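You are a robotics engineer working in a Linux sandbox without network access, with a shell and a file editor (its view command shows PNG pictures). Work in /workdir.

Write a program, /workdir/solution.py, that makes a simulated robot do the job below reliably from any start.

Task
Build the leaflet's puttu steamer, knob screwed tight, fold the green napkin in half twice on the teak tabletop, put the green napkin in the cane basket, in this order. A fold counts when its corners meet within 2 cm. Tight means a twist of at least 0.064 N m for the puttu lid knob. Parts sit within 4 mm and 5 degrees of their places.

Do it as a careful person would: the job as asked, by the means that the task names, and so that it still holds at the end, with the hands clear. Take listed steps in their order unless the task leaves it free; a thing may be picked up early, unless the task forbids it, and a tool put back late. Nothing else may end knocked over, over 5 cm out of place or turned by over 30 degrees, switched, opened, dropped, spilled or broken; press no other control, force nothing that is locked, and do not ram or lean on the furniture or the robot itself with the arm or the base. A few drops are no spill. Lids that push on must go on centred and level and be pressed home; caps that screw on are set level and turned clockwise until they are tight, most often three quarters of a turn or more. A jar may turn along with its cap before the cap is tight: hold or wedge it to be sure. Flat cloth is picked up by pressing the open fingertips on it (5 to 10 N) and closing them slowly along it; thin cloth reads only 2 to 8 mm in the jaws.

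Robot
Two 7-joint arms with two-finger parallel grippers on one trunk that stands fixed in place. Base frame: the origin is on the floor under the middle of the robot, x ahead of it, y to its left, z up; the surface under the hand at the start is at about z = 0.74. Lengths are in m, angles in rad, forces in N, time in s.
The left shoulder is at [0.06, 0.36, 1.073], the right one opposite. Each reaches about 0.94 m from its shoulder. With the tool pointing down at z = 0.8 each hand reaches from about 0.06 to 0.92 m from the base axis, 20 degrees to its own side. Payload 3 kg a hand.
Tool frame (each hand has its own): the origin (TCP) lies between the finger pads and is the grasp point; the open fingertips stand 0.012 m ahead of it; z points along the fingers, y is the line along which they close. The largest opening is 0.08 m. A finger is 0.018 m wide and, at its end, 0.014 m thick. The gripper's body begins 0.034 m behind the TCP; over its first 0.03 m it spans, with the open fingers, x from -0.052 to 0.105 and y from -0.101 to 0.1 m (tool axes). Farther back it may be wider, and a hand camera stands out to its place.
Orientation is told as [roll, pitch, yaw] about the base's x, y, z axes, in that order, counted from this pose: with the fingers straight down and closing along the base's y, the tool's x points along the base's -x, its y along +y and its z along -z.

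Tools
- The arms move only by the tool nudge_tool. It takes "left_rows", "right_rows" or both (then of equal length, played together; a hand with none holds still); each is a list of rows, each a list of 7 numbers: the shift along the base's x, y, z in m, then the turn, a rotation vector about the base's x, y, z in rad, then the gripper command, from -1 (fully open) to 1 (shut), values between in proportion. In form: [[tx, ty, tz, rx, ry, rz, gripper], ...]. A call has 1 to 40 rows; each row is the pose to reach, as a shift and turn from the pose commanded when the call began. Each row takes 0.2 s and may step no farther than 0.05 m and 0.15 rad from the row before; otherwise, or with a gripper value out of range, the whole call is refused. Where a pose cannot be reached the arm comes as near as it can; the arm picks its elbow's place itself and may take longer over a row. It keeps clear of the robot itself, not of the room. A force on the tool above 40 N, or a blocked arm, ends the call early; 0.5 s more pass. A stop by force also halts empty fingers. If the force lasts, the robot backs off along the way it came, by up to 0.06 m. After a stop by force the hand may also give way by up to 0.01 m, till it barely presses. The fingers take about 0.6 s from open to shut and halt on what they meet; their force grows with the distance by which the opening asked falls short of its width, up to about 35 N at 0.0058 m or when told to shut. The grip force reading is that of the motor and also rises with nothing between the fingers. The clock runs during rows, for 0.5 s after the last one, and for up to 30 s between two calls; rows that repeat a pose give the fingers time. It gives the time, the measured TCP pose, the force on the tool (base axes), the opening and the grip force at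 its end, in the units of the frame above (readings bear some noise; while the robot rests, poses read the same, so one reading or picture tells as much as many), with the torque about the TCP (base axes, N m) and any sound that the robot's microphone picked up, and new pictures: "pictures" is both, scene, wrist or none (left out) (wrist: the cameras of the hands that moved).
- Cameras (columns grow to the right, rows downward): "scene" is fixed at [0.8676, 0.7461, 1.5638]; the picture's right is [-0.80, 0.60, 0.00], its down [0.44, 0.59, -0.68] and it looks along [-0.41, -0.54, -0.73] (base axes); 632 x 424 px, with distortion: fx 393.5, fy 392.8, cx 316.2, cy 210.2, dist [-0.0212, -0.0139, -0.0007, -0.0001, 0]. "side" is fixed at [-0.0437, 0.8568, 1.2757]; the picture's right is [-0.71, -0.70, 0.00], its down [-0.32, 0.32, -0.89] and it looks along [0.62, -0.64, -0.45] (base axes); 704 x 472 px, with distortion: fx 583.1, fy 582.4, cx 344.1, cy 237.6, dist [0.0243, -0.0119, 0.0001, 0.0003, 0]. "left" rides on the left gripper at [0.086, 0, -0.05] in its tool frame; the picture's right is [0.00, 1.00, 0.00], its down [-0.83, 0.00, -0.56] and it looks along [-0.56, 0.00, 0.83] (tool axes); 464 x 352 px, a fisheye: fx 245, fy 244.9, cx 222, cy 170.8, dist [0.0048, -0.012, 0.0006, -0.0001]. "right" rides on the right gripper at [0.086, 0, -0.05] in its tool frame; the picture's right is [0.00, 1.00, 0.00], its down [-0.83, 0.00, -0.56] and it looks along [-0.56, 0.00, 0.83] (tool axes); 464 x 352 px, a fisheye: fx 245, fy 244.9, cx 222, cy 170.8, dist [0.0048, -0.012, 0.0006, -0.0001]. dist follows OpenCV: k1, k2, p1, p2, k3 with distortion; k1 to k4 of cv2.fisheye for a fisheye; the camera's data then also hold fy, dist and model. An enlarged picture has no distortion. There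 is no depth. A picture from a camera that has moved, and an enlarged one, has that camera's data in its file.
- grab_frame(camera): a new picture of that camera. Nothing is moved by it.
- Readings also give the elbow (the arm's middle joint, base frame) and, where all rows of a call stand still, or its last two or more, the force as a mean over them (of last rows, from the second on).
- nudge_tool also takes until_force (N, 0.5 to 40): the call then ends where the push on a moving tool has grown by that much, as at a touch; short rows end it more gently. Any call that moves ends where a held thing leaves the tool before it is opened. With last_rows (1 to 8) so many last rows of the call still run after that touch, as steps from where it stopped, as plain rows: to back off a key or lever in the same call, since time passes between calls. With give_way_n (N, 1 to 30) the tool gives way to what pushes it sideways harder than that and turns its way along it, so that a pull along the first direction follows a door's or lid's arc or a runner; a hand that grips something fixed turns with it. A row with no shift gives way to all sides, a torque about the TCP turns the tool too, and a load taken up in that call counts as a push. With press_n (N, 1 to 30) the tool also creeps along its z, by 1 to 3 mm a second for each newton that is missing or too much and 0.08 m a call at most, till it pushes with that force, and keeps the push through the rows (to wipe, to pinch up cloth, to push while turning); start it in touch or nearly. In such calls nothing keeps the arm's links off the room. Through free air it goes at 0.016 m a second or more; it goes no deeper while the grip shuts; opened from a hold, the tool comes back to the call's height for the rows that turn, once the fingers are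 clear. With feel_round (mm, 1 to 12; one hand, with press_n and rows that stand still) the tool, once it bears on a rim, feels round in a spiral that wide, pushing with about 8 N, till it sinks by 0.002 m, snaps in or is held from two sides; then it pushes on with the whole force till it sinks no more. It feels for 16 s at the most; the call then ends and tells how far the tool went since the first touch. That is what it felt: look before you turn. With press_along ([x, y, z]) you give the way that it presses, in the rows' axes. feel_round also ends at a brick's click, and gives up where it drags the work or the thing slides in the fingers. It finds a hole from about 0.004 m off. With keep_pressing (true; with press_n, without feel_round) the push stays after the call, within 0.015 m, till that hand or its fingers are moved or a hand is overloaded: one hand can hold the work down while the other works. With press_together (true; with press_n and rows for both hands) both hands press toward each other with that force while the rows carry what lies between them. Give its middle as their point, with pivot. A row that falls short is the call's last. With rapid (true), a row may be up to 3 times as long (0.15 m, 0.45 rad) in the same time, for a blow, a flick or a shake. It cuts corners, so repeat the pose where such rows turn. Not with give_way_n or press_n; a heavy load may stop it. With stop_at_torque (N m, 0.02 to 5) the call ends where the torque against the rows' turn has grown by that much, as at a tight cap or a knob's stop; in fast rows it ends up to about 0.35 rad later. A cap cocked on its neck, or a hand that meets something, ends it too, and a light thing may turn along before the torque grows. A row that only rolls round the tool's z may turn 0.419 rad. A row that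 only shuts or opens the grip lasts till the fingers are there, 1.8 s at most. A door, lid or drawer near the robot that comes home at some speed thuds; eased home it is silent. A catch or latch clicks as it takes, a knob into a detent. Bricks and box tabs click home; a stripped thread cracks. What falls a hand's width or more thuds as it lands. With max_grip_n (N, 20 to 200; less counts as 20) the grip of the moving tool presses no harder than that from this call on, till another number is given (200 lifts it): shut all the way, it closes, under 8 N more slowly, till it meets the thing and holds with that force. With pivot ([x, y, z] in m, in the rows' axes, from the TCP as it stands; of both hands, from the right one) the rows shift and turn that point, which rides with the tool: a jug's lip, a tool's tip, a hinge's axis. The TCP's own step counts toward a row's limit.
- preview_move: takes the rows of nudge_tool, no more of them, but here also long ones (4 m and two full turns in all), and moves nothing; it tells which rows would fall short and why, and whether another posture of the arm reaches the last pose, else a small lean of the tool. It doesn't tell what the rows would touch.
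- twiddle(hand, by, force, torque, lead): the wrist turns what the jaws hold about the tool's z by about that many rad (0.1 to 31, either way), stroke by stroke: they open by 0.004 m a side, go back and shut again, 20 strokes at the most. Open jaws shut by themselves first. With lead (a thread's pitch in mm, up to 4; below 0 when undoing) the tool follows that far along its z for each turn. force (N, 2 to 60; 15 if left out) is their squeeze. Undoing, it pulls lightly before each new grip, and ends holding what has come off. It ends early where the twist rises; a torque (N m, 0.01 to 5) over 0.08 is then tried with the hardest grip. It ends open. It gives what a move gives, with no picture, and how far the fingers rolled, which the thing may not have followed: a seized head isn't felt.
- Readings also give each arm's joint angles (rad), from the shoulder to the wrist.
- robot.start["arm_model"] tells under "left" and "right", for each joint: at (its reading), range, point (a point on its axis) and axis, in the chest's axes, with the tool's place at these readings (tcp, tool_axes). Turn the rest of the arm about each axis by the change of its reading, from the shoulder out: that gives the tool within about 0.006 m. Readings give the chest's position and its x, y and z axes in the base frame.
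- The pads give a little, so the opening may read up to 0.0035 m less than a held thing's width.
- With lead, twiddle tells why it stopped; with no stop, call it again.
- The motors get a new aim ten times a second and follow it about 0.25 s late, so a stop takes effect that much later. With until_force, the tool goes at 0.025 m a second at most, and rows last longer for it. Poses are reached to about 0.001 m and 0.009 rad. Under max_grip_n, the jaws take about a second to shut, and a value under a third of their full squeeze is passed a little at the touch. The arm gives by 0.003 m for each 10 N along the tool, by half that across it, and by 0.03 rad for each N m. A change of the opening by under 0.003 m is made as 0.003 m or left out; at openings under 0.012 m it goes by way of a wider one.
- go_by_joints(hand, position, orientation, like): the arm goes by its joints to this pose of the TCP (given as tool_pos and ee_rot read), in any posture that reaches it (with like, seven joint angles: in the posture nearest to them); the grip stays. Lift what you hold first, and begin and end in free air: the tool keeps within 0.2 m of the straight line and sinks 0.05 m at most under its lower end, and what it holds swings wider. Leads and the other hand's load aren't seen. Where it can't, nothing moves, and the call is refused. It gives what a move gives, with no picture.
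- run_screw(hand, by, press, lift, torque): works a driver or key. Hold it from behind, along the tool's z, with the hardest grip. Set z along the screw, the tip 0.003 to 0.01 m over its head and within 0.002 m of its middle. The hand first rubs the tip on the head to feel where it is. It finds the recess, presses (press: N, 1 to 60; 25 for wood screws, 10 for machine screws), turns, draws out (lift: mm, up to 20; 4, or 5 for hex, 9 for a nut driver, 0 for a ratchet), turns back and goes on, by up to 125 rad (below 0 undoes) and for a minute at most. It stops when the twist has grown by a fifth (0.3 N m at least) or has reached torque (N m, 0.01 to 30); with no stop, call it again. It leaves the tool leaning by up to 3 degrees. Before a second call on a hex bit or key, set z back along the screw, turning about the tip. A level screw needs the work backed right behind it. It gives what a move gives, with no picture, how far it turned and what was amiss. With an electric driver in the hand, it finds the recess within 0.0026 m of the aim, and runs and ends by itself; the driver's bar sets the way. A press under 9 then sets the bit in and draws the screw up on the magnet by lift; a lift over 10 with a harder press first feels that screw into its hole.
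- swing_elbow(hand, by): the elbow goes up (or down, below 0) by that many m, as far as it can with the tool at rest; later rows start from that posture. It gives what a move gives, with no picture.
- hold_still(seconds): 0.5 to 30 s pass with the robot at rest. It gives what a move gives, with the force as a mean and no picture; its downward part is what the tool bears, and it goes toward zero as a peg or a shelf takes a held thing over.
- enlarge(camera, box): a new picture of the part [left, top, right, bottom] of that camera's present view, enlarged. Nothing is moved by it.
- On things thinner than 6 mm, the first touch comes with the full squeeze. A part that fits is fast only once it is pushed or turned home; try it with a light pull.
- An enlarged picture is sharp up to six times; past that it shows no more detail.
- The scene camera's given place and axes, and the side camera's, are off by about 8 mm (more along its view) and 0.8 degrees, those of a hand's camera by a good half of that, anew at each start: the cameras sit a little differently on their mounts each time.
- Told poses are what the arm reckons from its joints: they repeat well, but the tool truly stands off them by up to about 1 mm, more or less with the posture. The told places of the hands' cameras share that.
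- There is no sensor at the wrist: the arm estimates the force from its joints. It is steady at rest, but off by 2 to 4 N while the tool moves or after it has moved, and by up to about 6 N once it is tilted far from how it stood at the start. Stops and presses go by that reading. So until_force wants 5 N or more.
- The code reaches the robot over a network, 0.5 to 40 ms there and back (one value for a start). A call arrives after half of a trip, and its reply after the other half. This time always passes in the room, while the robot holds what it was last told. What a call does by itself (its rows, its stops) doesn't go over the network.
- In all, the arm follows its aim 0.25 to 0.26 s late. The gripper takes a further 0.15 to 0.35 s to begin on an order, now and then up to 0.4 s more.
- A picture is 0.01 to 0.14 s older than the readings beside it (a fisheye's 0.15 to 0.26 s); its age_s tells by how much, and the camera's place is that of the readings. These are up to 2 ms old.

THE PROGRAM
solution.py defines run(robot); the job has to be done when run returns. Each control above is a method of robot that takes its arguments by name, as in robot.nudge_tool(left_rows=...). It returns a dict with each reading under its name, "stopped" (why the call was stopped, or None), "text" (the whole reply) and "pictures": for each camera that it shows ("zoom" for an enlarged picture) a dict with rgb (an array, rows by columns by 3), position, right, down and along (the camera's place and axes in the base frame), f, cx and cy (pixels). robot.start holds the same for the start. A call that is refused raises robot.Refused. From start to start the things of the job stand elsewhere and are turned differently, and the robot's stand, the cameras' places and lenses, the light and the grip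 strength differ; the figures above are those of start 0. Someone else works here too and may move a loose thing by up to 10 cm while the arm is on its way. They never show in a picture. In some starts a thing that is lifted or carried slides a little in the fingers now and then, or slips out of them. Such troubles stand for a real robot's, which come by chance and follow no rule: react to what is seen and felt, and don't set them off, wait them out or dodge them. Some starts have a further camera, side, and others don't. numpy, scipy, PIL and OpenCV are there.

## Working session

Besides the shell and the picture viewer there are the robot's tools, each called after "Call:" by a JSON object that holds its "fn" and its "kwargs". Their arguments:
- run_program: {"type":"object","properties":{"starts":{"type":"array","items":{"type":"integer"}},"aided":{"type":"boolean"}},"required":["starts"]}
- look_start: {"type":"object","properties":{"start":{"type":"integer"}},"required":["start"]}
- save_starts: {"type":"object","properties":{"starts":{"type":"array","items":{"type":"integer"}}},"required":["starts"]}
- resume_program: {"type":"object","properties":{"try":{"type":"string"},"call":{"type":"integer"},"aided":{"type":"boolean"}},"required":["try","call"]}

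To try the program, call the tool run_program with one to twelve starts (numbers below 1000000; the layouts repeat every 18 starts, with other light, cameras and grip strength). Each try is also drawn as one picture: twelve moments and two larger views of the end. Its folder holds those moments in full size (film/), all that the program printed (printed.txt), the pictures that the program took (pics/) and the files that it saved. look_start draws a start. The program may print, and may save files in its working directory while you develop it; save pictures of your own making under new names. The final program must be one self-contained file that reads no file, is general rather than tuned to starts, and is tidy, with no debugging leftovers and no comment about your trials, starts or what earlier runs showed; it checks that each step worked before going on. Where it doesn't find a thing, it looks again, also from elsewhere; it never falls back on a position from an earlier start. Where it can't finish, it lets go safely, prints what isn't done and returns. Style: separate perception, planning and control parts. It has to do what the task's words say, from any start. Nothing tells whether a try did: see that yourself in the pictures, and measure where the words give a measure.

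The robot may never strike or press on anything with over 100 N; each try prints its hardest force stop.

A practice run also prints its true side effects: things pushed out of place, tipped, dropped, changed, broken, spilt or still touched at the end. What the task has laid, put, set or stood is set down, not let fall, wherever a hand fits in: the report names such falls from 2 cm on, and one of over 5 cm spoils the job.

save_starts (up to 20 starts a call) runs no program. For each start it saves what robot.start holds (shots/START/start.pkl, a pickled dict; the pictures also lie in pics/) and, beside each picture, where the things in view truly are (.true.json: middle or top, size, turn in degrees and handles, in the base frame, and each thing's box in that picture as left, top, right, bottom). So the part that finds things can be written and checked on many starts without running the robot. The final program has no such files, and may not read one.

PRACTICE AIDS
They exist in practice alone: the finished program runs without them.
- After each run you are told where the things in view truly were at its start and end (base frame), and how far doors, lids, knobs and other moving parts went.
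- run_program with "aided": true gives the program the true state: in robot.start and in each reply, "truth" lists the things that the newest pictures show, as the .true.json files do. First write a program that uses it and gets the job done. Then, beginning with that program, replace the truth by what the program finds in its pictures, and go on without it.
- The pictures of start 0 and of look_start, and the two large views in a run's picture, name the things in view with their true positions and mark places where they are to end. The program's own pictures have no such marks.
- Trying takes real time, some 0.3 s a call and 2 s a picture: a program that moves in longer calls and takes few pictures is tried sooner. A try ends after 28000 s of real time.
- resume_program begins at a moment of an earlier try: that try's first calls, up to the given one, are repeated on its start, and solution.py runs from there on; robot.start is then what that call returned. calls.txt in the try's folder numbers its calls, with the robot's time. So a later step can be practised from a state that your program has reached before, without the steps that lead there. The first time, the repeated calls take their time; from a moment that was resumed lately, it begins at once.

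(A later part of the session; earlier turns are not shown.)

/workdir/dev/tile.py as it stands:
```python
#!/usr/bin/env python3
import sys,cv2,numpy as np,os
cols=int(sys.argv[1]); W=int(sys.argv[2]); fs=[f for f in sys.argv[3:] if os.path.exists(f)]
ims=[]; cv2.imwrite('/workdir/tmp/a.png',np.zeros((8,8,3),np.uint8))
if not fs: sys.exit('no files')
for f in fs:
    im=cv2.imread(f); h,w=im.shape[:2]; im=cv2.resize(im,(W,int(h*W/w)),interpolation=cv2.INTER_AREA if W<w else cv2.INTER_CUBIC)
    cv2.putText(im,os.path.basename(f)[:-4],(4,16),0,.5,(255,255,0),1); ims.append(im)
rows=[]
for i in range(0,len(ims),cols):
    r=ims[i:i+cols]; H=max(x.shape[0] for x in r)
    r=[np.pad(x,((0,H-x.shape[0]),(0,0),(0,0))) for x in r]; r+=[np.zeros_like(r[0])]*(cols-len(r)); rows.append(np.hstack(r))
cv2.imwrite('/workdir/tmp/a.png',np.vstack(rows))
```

```bash
cd /workdir && for s in 148 153 154 156 160 161; do echo "=== $s"; grep -E "PLAN fold|order|  31 dx|   0 dx|hang x|laid x|folds [12]|follow" runs/046_start$s/log.txt | cut -c1-175; done
```

```text
=== 148
PRINT the hands could not follow their way
 PLAN fold span 0.317 pick -6 end [0.2487 0.0611] ang -22 sweep -16 run 0.27 {'left': 1, 'right': -1}
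   order [3 0 2 1] x [-170, -178, 169, 175] y [-172, 177, -163, 172] splay 0.2
    31 dx [13, 16, -11, -19] dy [-2, 1, -8, 4] | l w 29.6 z 1.4 F 7.1 T 0.04 | r w 29.8 z 0.8 F 6.4 T -0.00
     0 dx [27, 30, -14, -31] dy [0, 1, -3, 7] | l w 2.2 z 1.5 F 8.4 T 0.02 | r w 2.0 z 0.9 F 6.0 T -0.03
    hang x [-20, -27, 14, 23] y [-165, 181, -155, 176] z [-163, -152, -177, -149] w [0.0022, 0.002]
    laid x [-144, -145, -157, -137] y [-170, 179, -166, 181] z [-6, -16, -16, -16] w [0.0022, 0.002]
LOOK n09 share 0.48 folds 1 1 d [5, 18, 347, 349, 350, 352] rect [0.359 0.181]  #193 t 400.3 real 1264
 PLAN fold span 0.145 pick 67 end [0.2955 0.1453] ang 68 sweep 1 run 0.27 {'left': 1, 'right': -1}
   order [2 3 0 1] x [-171, -174, 176, 178] y [91, 77, 84, 79] splay 0.2
    31 dx [13, 16, -12, -10] dy [-4, -2, -2, -1] | l w 29.1 z 1.9 F 8.1 T 0.20 | r w 30.4 z 0.7 F 8.3 T 0.41
     0 dx [21, 28, -24, -17] dy [-4, 0, -1, 0] | l w 7.8 z 2.0 F 6.9 T 0.15 | r w 9.7 z 0.8 F 5.5 T 0.13
    hang x [2, -20, 23, 9] y [58, 68, 92, 72] z [-176, -163, -165, -183] w [0.0073, 0.0088]
    laid x [-157, -142, -135, -159] y [71, 77, 100, 84] z [-17, -7, -18, -18] w [0.0073, 0.0088]
LOOK n10 share 0.27 folds 2 1 d [16, 21, 23, 27, 28, 38] rect [0.2   0.188]  #227 t 445.9 real 1423
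   order [0 1 2 3] x [-147, -171, -170, -154] y [101, 87, 71, 78] splay 0.2
     0 dx [-7, -6, -4, -7] dy [-3, -5, -4, -6] | l w 6.6 z 2.5 F 5.3 T 0.14 | r w 5.1 z 0.9 F 7.3 T 0.26
    hang x [17, 8, 7, 4] y [98, 85, 57, 65] z [-165, -180, -172, -157] w [0.0027, 0.0049]
    laid x [-136, -159, -159, -145] y [99, 86, 60, 68] z [-19, -19, -19, -10] w [0.0027, 0.0049]
LOOK n11 share 0.28 folds 2 0 d [19, 24, 25, 26, 34, 45] rect [0.203 0.191]  #255 t 488.2 real 1635
=== 153
PRINT the hands could not follow their way
 PLAN fold span 0.314 pick -89 end [0.2304 0.1345] ang -83 sweep 6 run 0.27 {'left': 1, 'right': -1}
   order [1 2 0 3] x [-176, -170, 173, 166] y [-167, 176, -172, 171] splay 0.2
    31 dx [16, 15, -17, -10] dy [-2, 5, -5, 5] | l w 31.0 z 0.2 F 7.9 T -0.17 | r w 29.1 z 0.4 F 7.3 T 0.37
     0 dx [29, 27, -30, -22] dy [-4, 6, -4, 6] | l w 2.5 z 0.2 F 5.8 T 0.07 | r w 2.2 z 0.4 F 7.0 T 0.57
    hang x [-26, -7, -10, 1] y [-169, 178, -173, 176] z [-153, -161, -155, -157] w [0.0025, 0.0022]
    laid x [-145, -145, -139, -140] y [-171, 181, -175, 179] z [-9, -16, -16, -16] w [0.0025, 0.0022]
LOOK n08 share 0.49 folds 1 1 d [4, 9, 351, 353, 354, 357] rect [0.358 0.184]  #177 t 365.4 real 1094
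 PLAN fold span 0.148 pick 7 end [0.222  0.0742] ang 15 sweep 8 run 0.27 {'left': 1, 'right': -1}
   order [0 1 2 3] x [-178, -174, 179, 177] y [78, 82, 88, 84] splay 0.0
    31 dx [18, 19, -16, -17] dy [2, 2, 1, 1] | l w 30.7 z 1.0 F 5.5 T 0.21 | r w 30.7 z 0.6 F 5.1 T -0.35
     0 dx [28, 30, -30, -30] dy [2, 2, 4, 4] | l w 3.1 z 1.0 F 6.5 T 0.25 | r w 3.4 z 0.7 F 6.9 T -0.08
    hang x [0, -17, 16, 9] y [53, 79, 93, 86] z [-183, -157, -159, -160] w [0.0031, 0.0034]
    laid x [-167, -143, -123, -140] y [58, 84, 94, 84] z [-18, -9, -18, -18] w [0.0031, 0.0034]
LOOK n09 share 0.27 folds 2 0 d [11, 21, 27, 36, 38, 59] rect [0.207 0.191]  #207 t 408.4 real 1271
=== 154
 PLAN fold span 0.317 pick -9 end [0.267  0.1831] ang -15 sweep -6 run 0.27 {'left': 1, 'right': -1}
   order [3 2 0 1] x [-176, -167, 171, 165] y [-174, 169, -169, 160] splay 0.2
    31 dx [18, 16, -11, -14] dy [-1, 2, -6, 8] | l w 31.3 z 0.6 F 7.2 T 0.31 | r w 31.3 z 1.1 F 6.2 T 0.12
     0 dx [31, 29, -24, -20] dy [-1, 3, -9, 13] | l w 2.9 z 0.6 F 7.0 T 0.23 | r w 2.9 z 1.1 F 7.1 T 0.02
    hang x [-3, -23, -1, -3] y [-172, 166, -177, 169] z [-160, -149, -161, -153] w [0.0029, 0.0029]
    laid x [-145, -138, -140, -139] y [-176, 168, -179, 174] z [-17, 3, -17, -15] w [0.0029, 0.0029]
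LOOK n06 share 0.46 folds 1 1 d [6, 19, 345, 348, 349, 352] rect [0.362 0.171]  #143 t 298.9 real 861
 PLAN fold span 0.135 pick 75 end [0.387  0.1444] ang 15 sweep -60 run 0.27 {'left': 1, 'right': -1}
   order [0 3 1 2] x [-178, -175, 174, 169] y [74, 78, 76, 72] splay 0.2
    31 dx [17, 18, -16, -18] dy [1, -1, 2, 2] | l w 31.3 z 1.0 F 5.7 T -0.20 | r w 31.3 z 1.4 F 6.9 T 0.03
     0 dx [26, 29, -29, -31] dy [-2, -1, 3, 5] | l w 2.9 z 1.1 F 5.8 T -0.04 | r w 4.3 z 1.3 F 9.0 T 0.13
    hang x [-7, -9, 11, 30] y [68, 84, 78, 75] z [-175, -157, -159, -147] w [0.0029, 0.0043]
    laid x [-157, -143, -131, -120] y [65, 80, 75, 84] z [-18, -18, -18, -18] w [0.0029, 0.0043]
LOOK n07 share 0.25 folds 2 0 d [16, 16, 21, 28, 31, 46] rect [0.2   0.181]  #173 t 342.9 real 1028
=== 156
PRINT the hands could not follow their way
 PLAN fold span 0.312 pick -89 end [ 0.3456 -0.0316] ang -75 sweep 14 run 0.27 {'left': 1, 'right': -1}
   order [2 1 3 0] x [-174, -165, 165, 167] y [-170, 174, -165, 165] splay 0.2
    31 dx [18, 15, -17, -16] dy [-5, 2, -12, 5] | l w 28.0 z 0.8 F 5.5 T -0.28 | r w 30.5 z 0.5 F 6.8 T -0.07
     0 dx [31, 27, -26, -40] dy [-3, 4, -7, 12] | l w 2.2 z 0.8 F 5.7 T -0.34 | r w 2.5 z 0.6 F 7.2 T 0.03
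    hang x [1, -22, 0, 29] y [-168, 174, -171, 173] z [-159, -152, -157, -150] w [0.0022, 0.0025]
    laid x [-141, -140, -135, -107] y [-175, 174, -165, 184] z [-16, 4, -15, -16] w [0.0022, 0.0025]
LOOK n08 share 0.46 folds 1 1 d [11, 38, 339, 350, 350, 361] rect [0.359 0.18 ]  #172 t 362.6 real 1196
 PLAN fold span 0.144 pick 17 end [0.402  0.0261] ang 15 sweep -2 run 0.27 {'left': 1, 'right': -1}
   order [2 3 0 1] x [-179, -169, 180, 170] y [83, 78, 43, 74] splay 0.2
    31 dx [18, 18, -13, -22] dy [-2, -2, 0, 1] | l w 31.5 z 0.9 F 5.4 T 0.07 | r w 31.2 z 0.8 F 6.6 T 0.10
     0 dx [32, 30, -23, -33] dy [-1, -3, -3, 1] | l w 2.7 z 0.9 F 6.8 T 0.01 | r w 4.7 z 0.9 F 7.3 T -0.01
    hang x [7, 2, 15, 37] y [78, 65, 39, 65] z [-161, -161, -170, -149] w [0.0027, 0.0035]
    laid x [-148, -144, -130, -91] y [78, 63, 19, 45] z [-19, -19, -16, -19] w [0.0027, 0.0037]
LOOK n09 share 0.26 folds 2 1 d [15, 32, 44, 47, 54, 64] rect [0.199 0.19 ]  #203 t 402.3 real 1341
   order [0 1 2 3] x [-157, -114, -167, -164] y [49, 59, 95, 80] splay 0.2
     0 dx [-1, -2, 0, 0] dy [0, 0, 3, 0] | l w 4.0 z 1.7 F 6.2 T -0.09 | r w 5.0 z 1.4 F 5.2 T 0.20
    hang x [10, 24, 9, 6] y [35, 53, 78, 70] z [-169, -140, -151, -157] w [0.0025, 0.003]
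    laid x [-150, -105, -149, -131] y [36, 47, 95, 64] z [-18, -18, -18, -18] w [0.0025, 0.003]
LOOK n10 share 0.26 folds 2 0 d [31, 35, 36, 47, 60, 65] rect [0.202 0.18 ]  #228 t 439.5 real 1507
=== 160
 PLAN fold span 0.320 pick -15 end [0.282  0.0846] ang -15 sweep 0 run 0.27 {'left': 1, 'right': -1}
   order [2 1 3 0] x [-173, -155, 176, 182] y [-164, 157, -174, 168] splay 0.2
    31 dx [18, 3, -17, -16] dy [-12, 14, -2, 5] | l w 31.3 z -1.3 F 5.4 T 0.14 | r w 31.1 z -0.2 F 7.3 T 0.22
     0 dx [33, 16, -30, -31] dy [-13, 16, 0, 8] | l w 2.3 z -1.3 F 6.9 T 0.12 | r w 2.5 z -0.2 F 7.2 T 0.24
    hang x [-13, -7, -6, -6] y [-175, 171, -168, 179] z [-163, -149, -160, -157] w [0.0023, 0.0023]
    laid x [-146, -143, -136, -139] y [-177, 174, -173, 176] z [-11, -16, -14, -16] w [0.0023, 0.0023]
LOOK n05 share 0.49 folds 1 1 d [4, 11, 347, 349, 351, 353] rect [0.362 0.18 ]  #118 t 233.8 real 714
 PLAN fold span 0.144 pick 76 end [0.2256 0.1422] ang 75 sweep -1 run 0.27 {'left': 1, 'right': -1}
   order [2 3 0 1] x [-176, -173, 176, 174] y [86, 75, 75, 79] splay 0.2
    31 dx [17, 17, -18, -19] dy [-3, -2, 3, 1] | l w 31.3 z -0.9 F 7.5 T -0.01 | r w 32.0 z -0.1 F 8.1 T 0.35
     0 dx [30, 30, -28, -31] dy [-1, 0, 3, 1] | l w 3.5 z -0.9 F 9.5 T 0.01 | r w 2.3 z -0.1 F 6.3 T 0.10
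    hang x [1, 4, 25, 14] y [80, 71, 49, 52] z [-162, -162, -171, -157] w [0.0035, 0.0023]
    laid x [-142, -137, -116, -116] y [85, 75, 43, 51] z [-3, -14, -19, -16] w [0.0032, 0.0023]
LOOK n06 share 0.25 folds 2 0 d [10, 15, 34, 39, 45, 51] rect [0.207 0.186]  #148 t 277.0 real 868
=== 161
 PLAN fold span 0.319 pick -83 end [0.25   0.0681] ang -90 sweep -7 run 0.27 {'left': -1, 'right': 1}
   order [1 0 2 3] x [-177, -166, 173, 169] y [-174, 163, -172, 172] splay 0.2
    31 dx [19, 12, -15, -23] dy [-1, 7, 0, 4] | l w 31.3 z 0.9 F 0.2 T 0.01 | r w 31.3 z 0.8 F -1.1 T 0.14
     0 dx [32, 32, -25, -33] dy [3, 15, 2, 7] | l w 2.9 z 0.7 F -0.1 T 0.13 | r w 2.3 z 0.5 F 6.7 T -0.01
    hang x [3, -31, 3, -9] y [-168, 176, -177, 170] z [-150, -131, -149, -154] w [0.0029, 0.0023]
    laid x [-144, -127, -138, -107] y [-167, 177, -172, 174] z [-10, -1, -8, -17] w [0.0029, 0.0023]
LOOK n06 share 0.45 folds 1 1 d [8, 26, 343, 343, 348, 348] rect [0.363 0.17 ]  #136 t 275.7 real 824
 PLAN fold span 0.134 pick -2 end [0.297  0.0885] ang 15 sweep 17 run 0.27 {'left': 1, 'right': -1}
   order [1 2 0 3] x [-174, -178, 170, 168] y [80, 74, 73, 52] splay 0.0
    31 dx [19, 19, -20, -19] dy [2, 3, 8, 5] | l w 31.0 z 1.1 F 8.4 T 0.06 | r w 31.3 z 0.9 F 7.4 T 0.15
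     0 dx [29, 24, -30, -29] dy [1, 1, 8, 4] | l w 3.8 z 1.1 F 7.3 T 0.01 | r w 2.6 z 1.0 F 6.8 T 0.09
    hang x [-2, -3, 34, 8] y [77, 77, 80, 64] z [-158, -171, -152, -159] w [0.0038, 0.0026]
    laid x [-145, -158, -128, -128] y [78, 73, 78, 52] z [-18, -21, -21, -13] w [0.0038, 0.0026]
LOOK n07 share 0.25 folds 2 1 d [12, 19, 28, 30, 31, 37] rect [0.19  0.178]  #167 t 323.2 real 1007
   order [0 1 2 3] x [-146, -164, -175, -146] y [82, 81, 77, 55] splay 0.0
     0 dx [-3, -1, -5, -5] dy [0, 0, -2, -2] | l w 4.1 z 2.1 F 5.9 T -0.14 | r w 2.6 z 1.6 F 6.4 T 0.29
    hang x [14, -15, -14, -8] y [74, 74, 69, 54] z [-157, -159, -172, -160] w [0.0038, 0.0026]
    laid x [28, -4, -3, 2] y [64, 61, 57, 43] z [-158, -162, -173, -162] w [0.002, 0.0026]
PRINT the hands could not follow their way
LOOK n08 share 0.15 folds 2 0 d [13, 30, 37, 43, 71, 80] rect [0.19 0.12]  #193 t 362.6 real 1159
```

```bash
cd /workdir && ls runs/046_start160 runs/046_start153 | tr '\n' ' '; python dev/tile.py 4 460 runs/046_start160/n05_pl.png runs/046_start160/n05_hl.png runs/046_start160/n05_hr.png runs/046_start160/n06.png runs/046_start153/n08_pl.png runs/046_start153/n08_hl.png runs/046_start153/n08_hr.png runs/046_start153/n09.png  runs/046_start154/n06_pl.png runs/046_start154/n06_hl.png runs/046_start154/n06_hr.png runs/046_start154/n07.png
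```

```text
runs/046_start153: calls.txt film film.png log.txt n01.png n01.vw n02.png n02.vw n03.png n03.vw n04.png n04.vw n05.png n05.vw n06.png n06.vw n06_s.png n07.png n07.vw n07_hl.png n07_hr.png n07_pl.png n07_pr.png n07_s.png n08.png n08.vw n08_hl.png n08_hr.png n08_pl.png n08_pr.png n08_s.png n09.png n09.vw pics printed.txt solution.py trace.txt  runs/046_start160: calls.txt film film.png log.txt n01.png n01.vw n02.png n02.vw n03.png n03.vw n03_s.png n04.png n04.vw n04_hl.png n04_hr.png n04_pl.png n04_pr.png n04_s.png n05.png n05.vw n05_hl.png n05_hr.png n05_pl.png n05_pr.png n05_s.png n06.png n06.vw pics printed.txt solution.py trace.txt 
```

View /workdir/tmp/a.png

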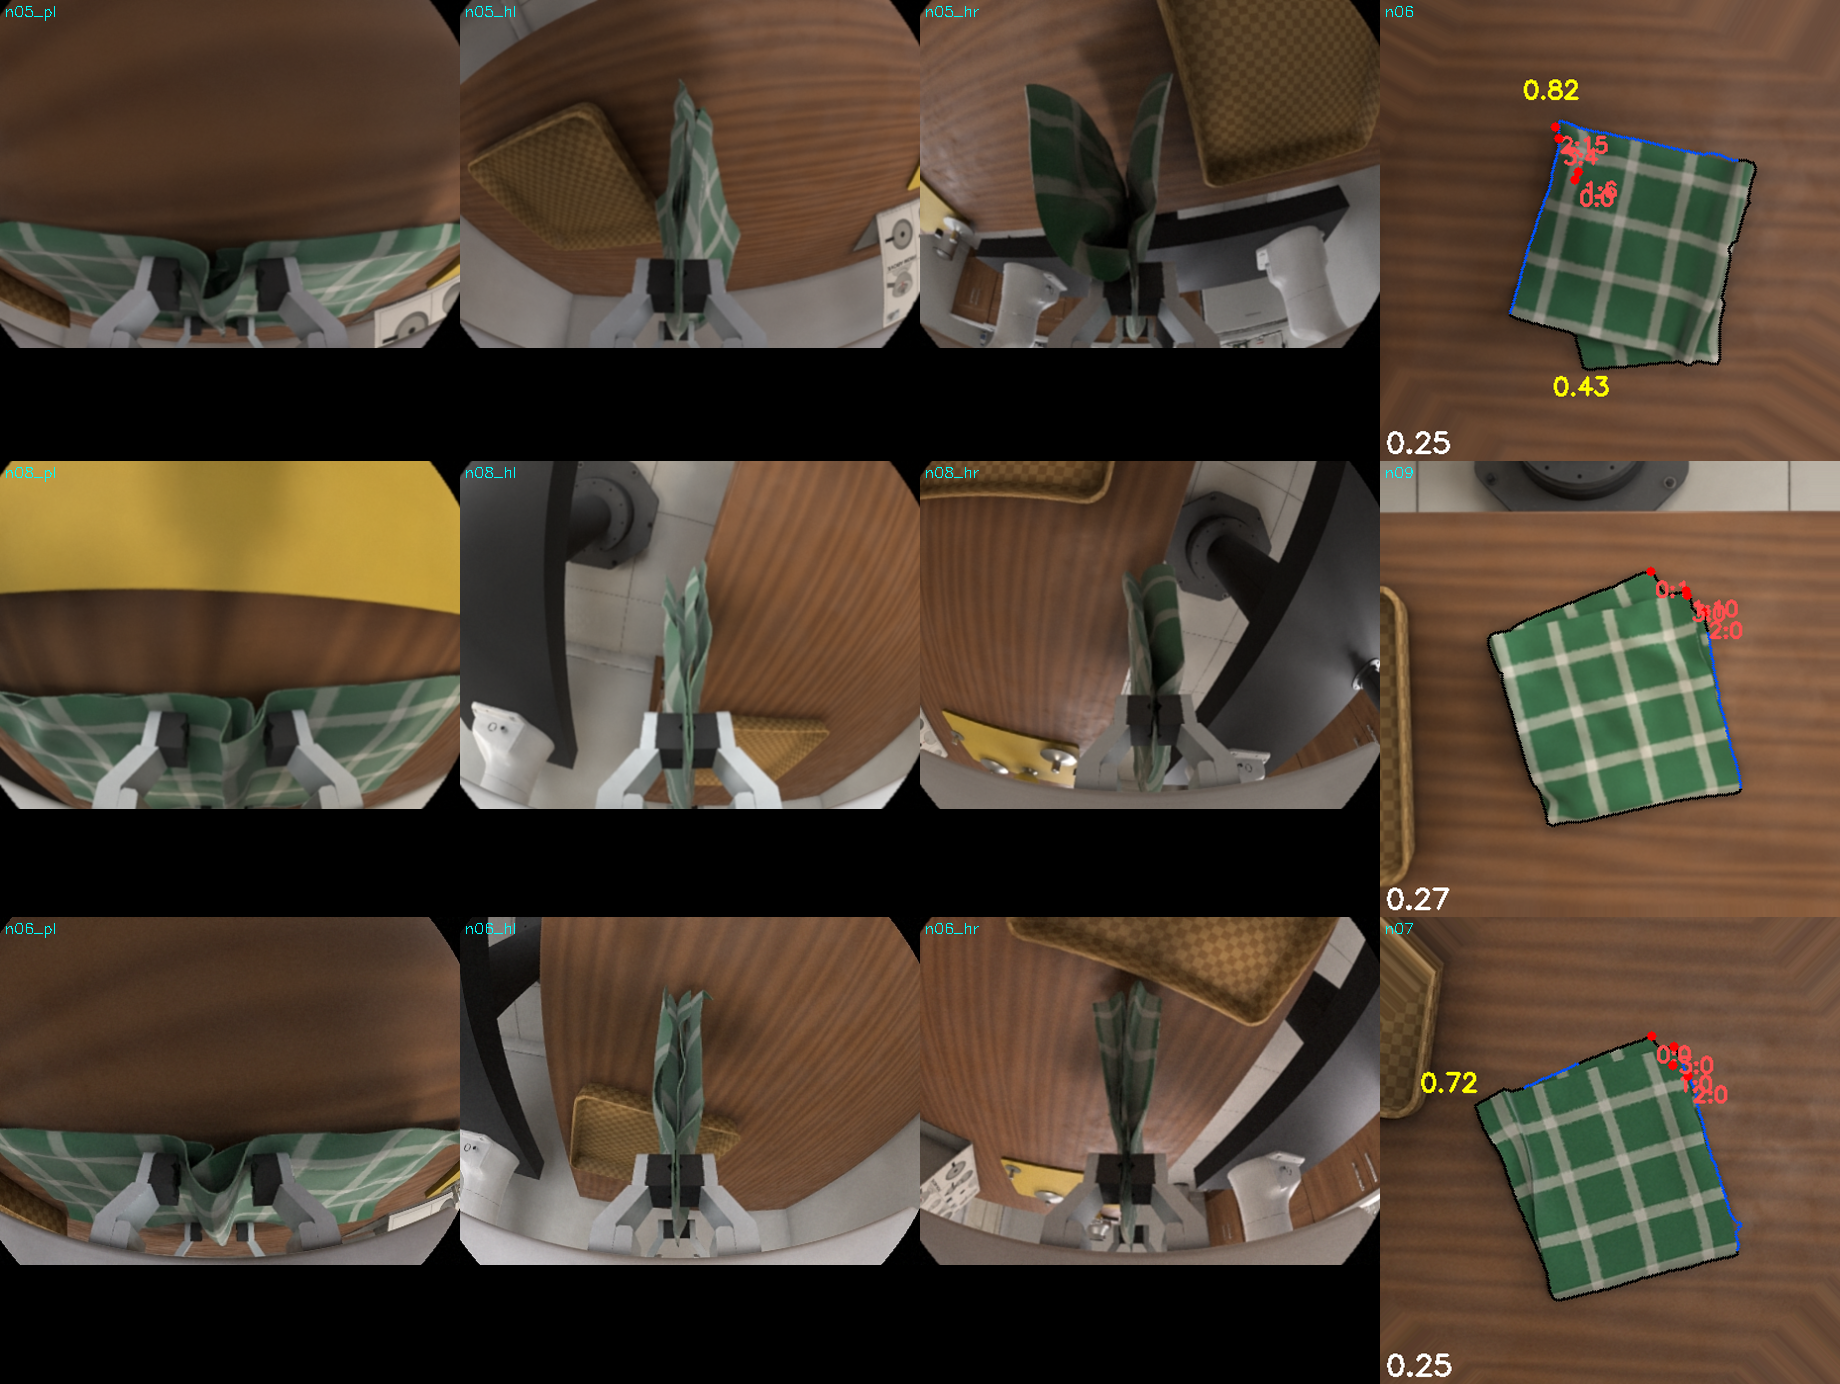

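```bash
cd /workdir && cat > tmp/crop.py <<'E'
import cv2,glob,numpy as np,re
rows=[]
for s in (144,145,148,153,154,156,160,161):
    fs=sorted(glob.glob(f'runs/046_start{s}/n*_pl.png'))
    t=[]
    for f in fs[:2][::-1]:
        for h in 'lr':
            im=cv2.imread(f.replace('_pl','_p'+h))[215:345,140:310]
            im=cv2.resize(im,None,fx=2.6,fy=2.6,interpolation=cv2.INTER_CUBIC); im=np.clip(im*1.5,0,255).astype(np.uint8)
            cv2.putText(im,f'{s} {f[-10:-7]} {h}',(5,20),0,.6,(0,255,255),2); t.append(im)
    rows.append(np.hstack(t[:2]))
im=np.vstack([np.hstack(rows[i:i+2]) for i in range(0,8,2)])
cv2.imwrite('tmp/a.png',im)
E
python tmp/crop.py
```

```text
(no output)
```

View /workdir/tmp/a.png

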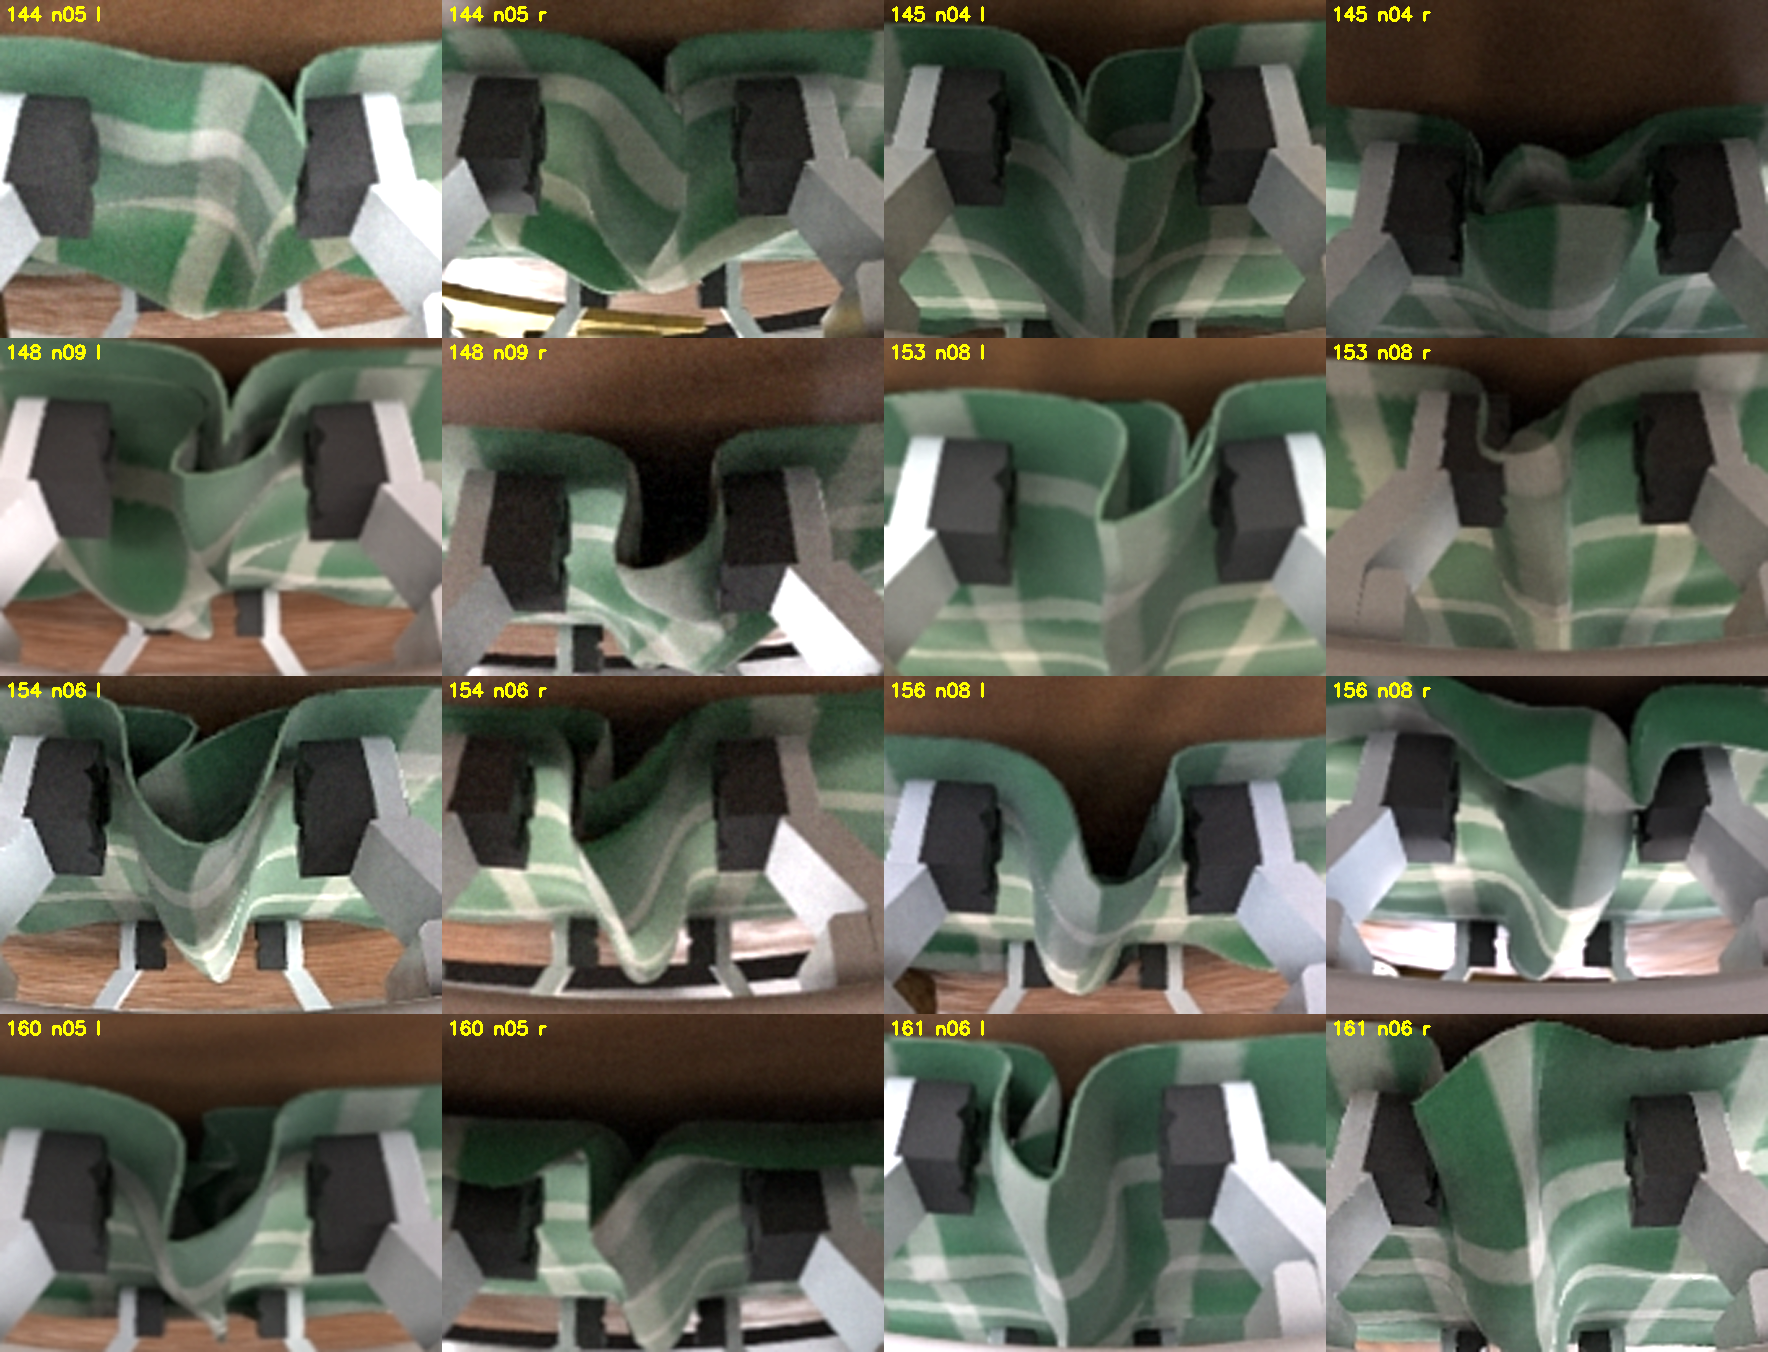

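```bash
cd /workdir && for s in 144 145 146 147 148 152 153 154 156 157 160 161; do echo "=== $s"; awk '/PLAN/{k=$2" "$4} /release/{r=$2" "$4$5} /LOOK/{ if(r!=""){ s=$0; sub(/.*sheet /,"",s); if($0!~/sheet/) s="share "$4; sub(/ #.*/,"",s); print k" | "r" | "s}; r=""}' runs/046_start$s/log.txt; done
```

```text
=== 144
thru 0.164 | A [2,3] | share 0.47
hem 0.194 | B [0,3] | 0:s11/d14/z0 1:s5/d5/z0 2:s4/d3/z1 3:s21/d20/z0
hem 0.251 | C [1,2] | 0:s6/d9/z3 1:s7/d7/z2 2:s3/d6/z4 3:s5/d6/z2
=== 145
plough 0.126 | B [0,3] | 0:s82/d153/z0 1:s3/d5/z0 2:s3/d0/z0 3:s24/d50/z0
hem 0.254 | C [1,2] | 0:s5/d7/z4 1:s10/d9/z0 2:s10/d9/z0 3:s9/d8/z0
=== 146
one 0.000 | C [3] | share 0.51
one 0.000 | A [1] | share 0.69
one 0.000 | B [3] | share 0.65
one 0.000 | C [1] | share 0.70
one 0.000 | A [3] | share 0.44
one 0.000 | B [0] | share 0.43
one 0.000 | C [2] | share 0.44
one 0.000 | A [0] | share 0.44
=== 147
plough 0.220 | A [0,3] | share 0.45
hem 0.222 | B [2,3] | 0:s4/d8/z16 1:s5/d3/z3 2:s9/d12/z0 3:s41/d78/z0
plough 0.237 | C [1,0] | 0:s8/d8/z4 1:s10/d9/z2 2:s4/d4/z0 3:s10/d8/z0
=== 148
thru 0.225 | B [0,3] | share 0.45
hem 0.222 | C [2,3] | 0:s7/d13/z7 1:s4/d2/z0 2:s8/d7/z2 3:s32/d59/z0
thru 0.231 | A [2,0] | share 0.39
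hem 0.128 | B [2,1] | share 0.69
hem 0.237 | C [1,0] | 0:s8/d10/z0 1:s31/d84/z2 2:s15/d22/z12 3:s5/d9/z11
hem 0.255 | A [3,2] | 0:s5/d2/z0 1:s5/d2/z0 2:s12/d21/z16 3:s7/d9/z10
=== 152
hem 0.122 | C [2,3] | share 0.51
thru 0.178 | A [2,3] | share 0.83
one 0.000 | B [0] | share 0.42
one 0.000 | C [2] | share 0.29
one 0.000 | A [0] | share 0.32
one 0.000 | B [2] | share 0.43
hem 0.128 | C [1,0] | share 0.70
one 0.000 | A [1] | share 0.43
=== 153
thru 0.217 | A [1,3] | share 0.48
hem 0.143 | B [0,3] | share 0.51
thru 0.255 | C [0,2] | share 0.42
hem 0.224 | A [0,3] | 0:s33/d60/z0 1:s9/d10/z11 2:s4/d1/z2 3:s10/d14/z2
plough 0.255 | B [2,3] | 0:s8/d7/z4 1:s3/d2/z4 2:s9/d7/z0 3:s12/d14/z2
=== 154
thru 0.160 | B [1,3] | share 0.38
hem 0.174 | C [1,2] | share 0.65
hem 0.234 | A [2,3] | 0:s4/d4/z2 1:s4/d3/z0 2:s9/d16/z17 3:s36/d67/z0
plough 0.250 | B [1,0] | 0:s11/d9/z0 1:s15/d20/z0 2:s7/d14/z16 3:s7/d3/z0
=== 156
plough 0.132 | A [0,3] | share 0.15
plough 0.130 | B [0,3] | share 0.42
hem 0.134 | C [1,2] | share 0.71
plough 0.264 | A [1,0] | 0:s33/d43/z0 1:s13/d17/z11 2:s3/d3/z0 3:s6/d3/z0
hem 0.255 | B [2,3] | 0:s11/d14/z10 1:s6/d10/z14 2:s7/d7/z0 3:s13/d15/z0
=== 157
thru 0.181 | B [1,3] | share 0.49
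hem 0.170 | C [1,2] | share 0.70
hem 0.172 | A [0,3] | share 0.71
hem 0.154 | B [2,3] | share 0.38
hem 0.157 | C [1,0] | share 0.76
hem 0.263 | A [2,3] | 0:s5/d4/z0 1:s8/d10/z0 2:s9/d16/z3 3:s22/d34/z0
=== 160
hem 0.123 | B [0,3] | share 0.61
hem 0.238 | C [2,3] | 0:s28/d32/z2 1:s5/d7/z0 2:s7/d13/z3 3:s13/d8/z0
hem 0.257 | A [1,2] | 0:s6/d10/z4 1:s14/d32/z0 2:s10/d14/z12 3:s8/d1/z0
=== 161
hem 0.186 | C [1,3] | share 0.51
hem 0.168 | A [0,3] | 0:s19/d26/z25 1:s6/d3/z0 2:s53/d56/z1 3:s102/d115/z0
hem 0.264 | B [1,2] | 0:s6/d9/z18 1:s14/d27/z0 2:s21/d23/z3 3:s6/d6/z3
plough 0.253 | C [0,3] | 0:s14/d17/z20 1:s5/d3/z0 2:s10/d8/z2 3:s13/d13/z0
```

```bash
cd /workdir && for s in 147 148 153 156 157 161; do echo "=== $s"; grep -B7 "could not follow" runs/046_start$s/log.txt | grep -v -E "dx|order|LOOK|hang x|laid x" | cut -c1-330; done
```

```text
=== 147
 PLAN stow span 0.148 pick 23 end [ 0.2971 -0.2782] ang 7 sweep -15 run 0.21 {'left': 1, 'right': -1}
  #167 t=306.3 nudge_tool left hand out of reach, approached as far as the arm can: row 4 (row 4: the arm would meet the other arm; short by 0.012 m and 0.017 rad)
PRINT the hands could not follow their way
=== 148
  #55 t=120.0 nudge_tool left hand out of reach, approached as far as the arm can: row 22 (row 22: the arm would meet the other arm; short by 0.013 m and 0.035 rad)
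  release C held [2, 3]
 PLAN hem span 0.232 pick 80 end [0.2569 0.2177] ang 82 sweep 2 run 0.43 {'left': 1, 'right': -1}
  pinch [0.002, 0.0019] z [0.9, 0.4] #73
  #74 t=157.6 nudge_tool left hand out of reach, approached as far as the arm can: row 18 (row 18: the arm would meet the other arm; short by 0.023 m and 0.0 rad)
  #75 t=161.4 nudge_tool left hand out of reach, approached as far as the arm can: row 3 (row 3: the arm would meet the other arm; short by 0.019 m and 0.0 rad)
PRINT the hands could not follow their way
=== 153
  release B held [0, 3]
 PLAN hem span 0.173 pick 85 end [0.3725 0.1336] ang 0 sweep -85 run 0.43 {'left': 1, 'right': -1}
  pinch [0.0019, 0.0019] z [0.1, 0.1] #76
  #77 t=166.1 nudge_tool left hand out of reach, approached as far as the arm can: row 3 (row 3: the arm would meet the other arm; short by 0.019 m and 0.0 rad)
  #78 t=167.4 nudge_tool left hand out of reach, approached as far as the arm can: row 1 (row 1: the arm would meet the other arm; short by 0.009 m and 0.052 rad)
  #82 t=173.1 nudge_tool right hand out of reach, approached as far as the arm can: row 2 (row 2: the arm is stretched; short by 0.011 m and 0.0 rad)
PRINT the hands could not follow their way
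=== 156
mount [ 1.1341 -3.2466 -1.0023  1.9383 -3.0292 -2.6358] front 0.24200000000000002
  #23 t=51.9 nudge_tool stopped in row 1 (left hand): the force on the tool changed by as much as was asked; the commanded pose now lies on the row's line, as far along as the tool got
 PLAN thru span 0.130 pick -157 end [ 0.2459 -0.1493] ang -112 sweep 45 run 0.43 {'left': -1, 'right': 1}
  pinch [0.003, 0.0045] z [1.5, 0.3] #35
  #36 t=82.2 nudge_tool stopped in row 4 (right hand): the held thing left the tool; the commanded pose is now the measured one
  #38 t=89.3 nudge_tool left hand out of reach, approached as far as the arm can: row 3 (row 3: the arm would meet the other arm; short by 0.017 m and 0.0 rad)
PRINT the hands could not follow their way
=== 157
  taut 0.172 -> 0.172
  release A held [0, 3]
 PLAN hem span 0.258 pick -101 end [0.1482 0.1845] ang 165 sweep -94 run 0.43 {'left': -1, 'right': 1}
  pinch [0.0019, 0.0028] z [0.2, 0.8] #94
  #95 t=213.7 nudge_tool left hand out of reach, approached as far as the arm can: row 7 (row 7: the arm would meet the other arm; short by 0.021 m and 0.0 rad)
  #96 t=214.5 nudge_tool left hand out of reach, approached as far as the arm can: row 1 (row 1: the arm would meet the other arm; short by 0.015 m and 0.052 rad)
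PRINT the hands could not follow their way
=== 161
  #180 t=345.3 nudge_tool left hand out of reach, approached as far as the arm can: row 19 (row 19: the arm would meet the other arm; short by 0.013 m and 0.0 rad)
  #184 t=346.6 nudge_tool left hand out of reach, approached as far as the arm can: row 1 (row 1: the arm would meet the other arm; short by 0.016 m and 0.017 rad)
PRINT the hands could not follow their way
```

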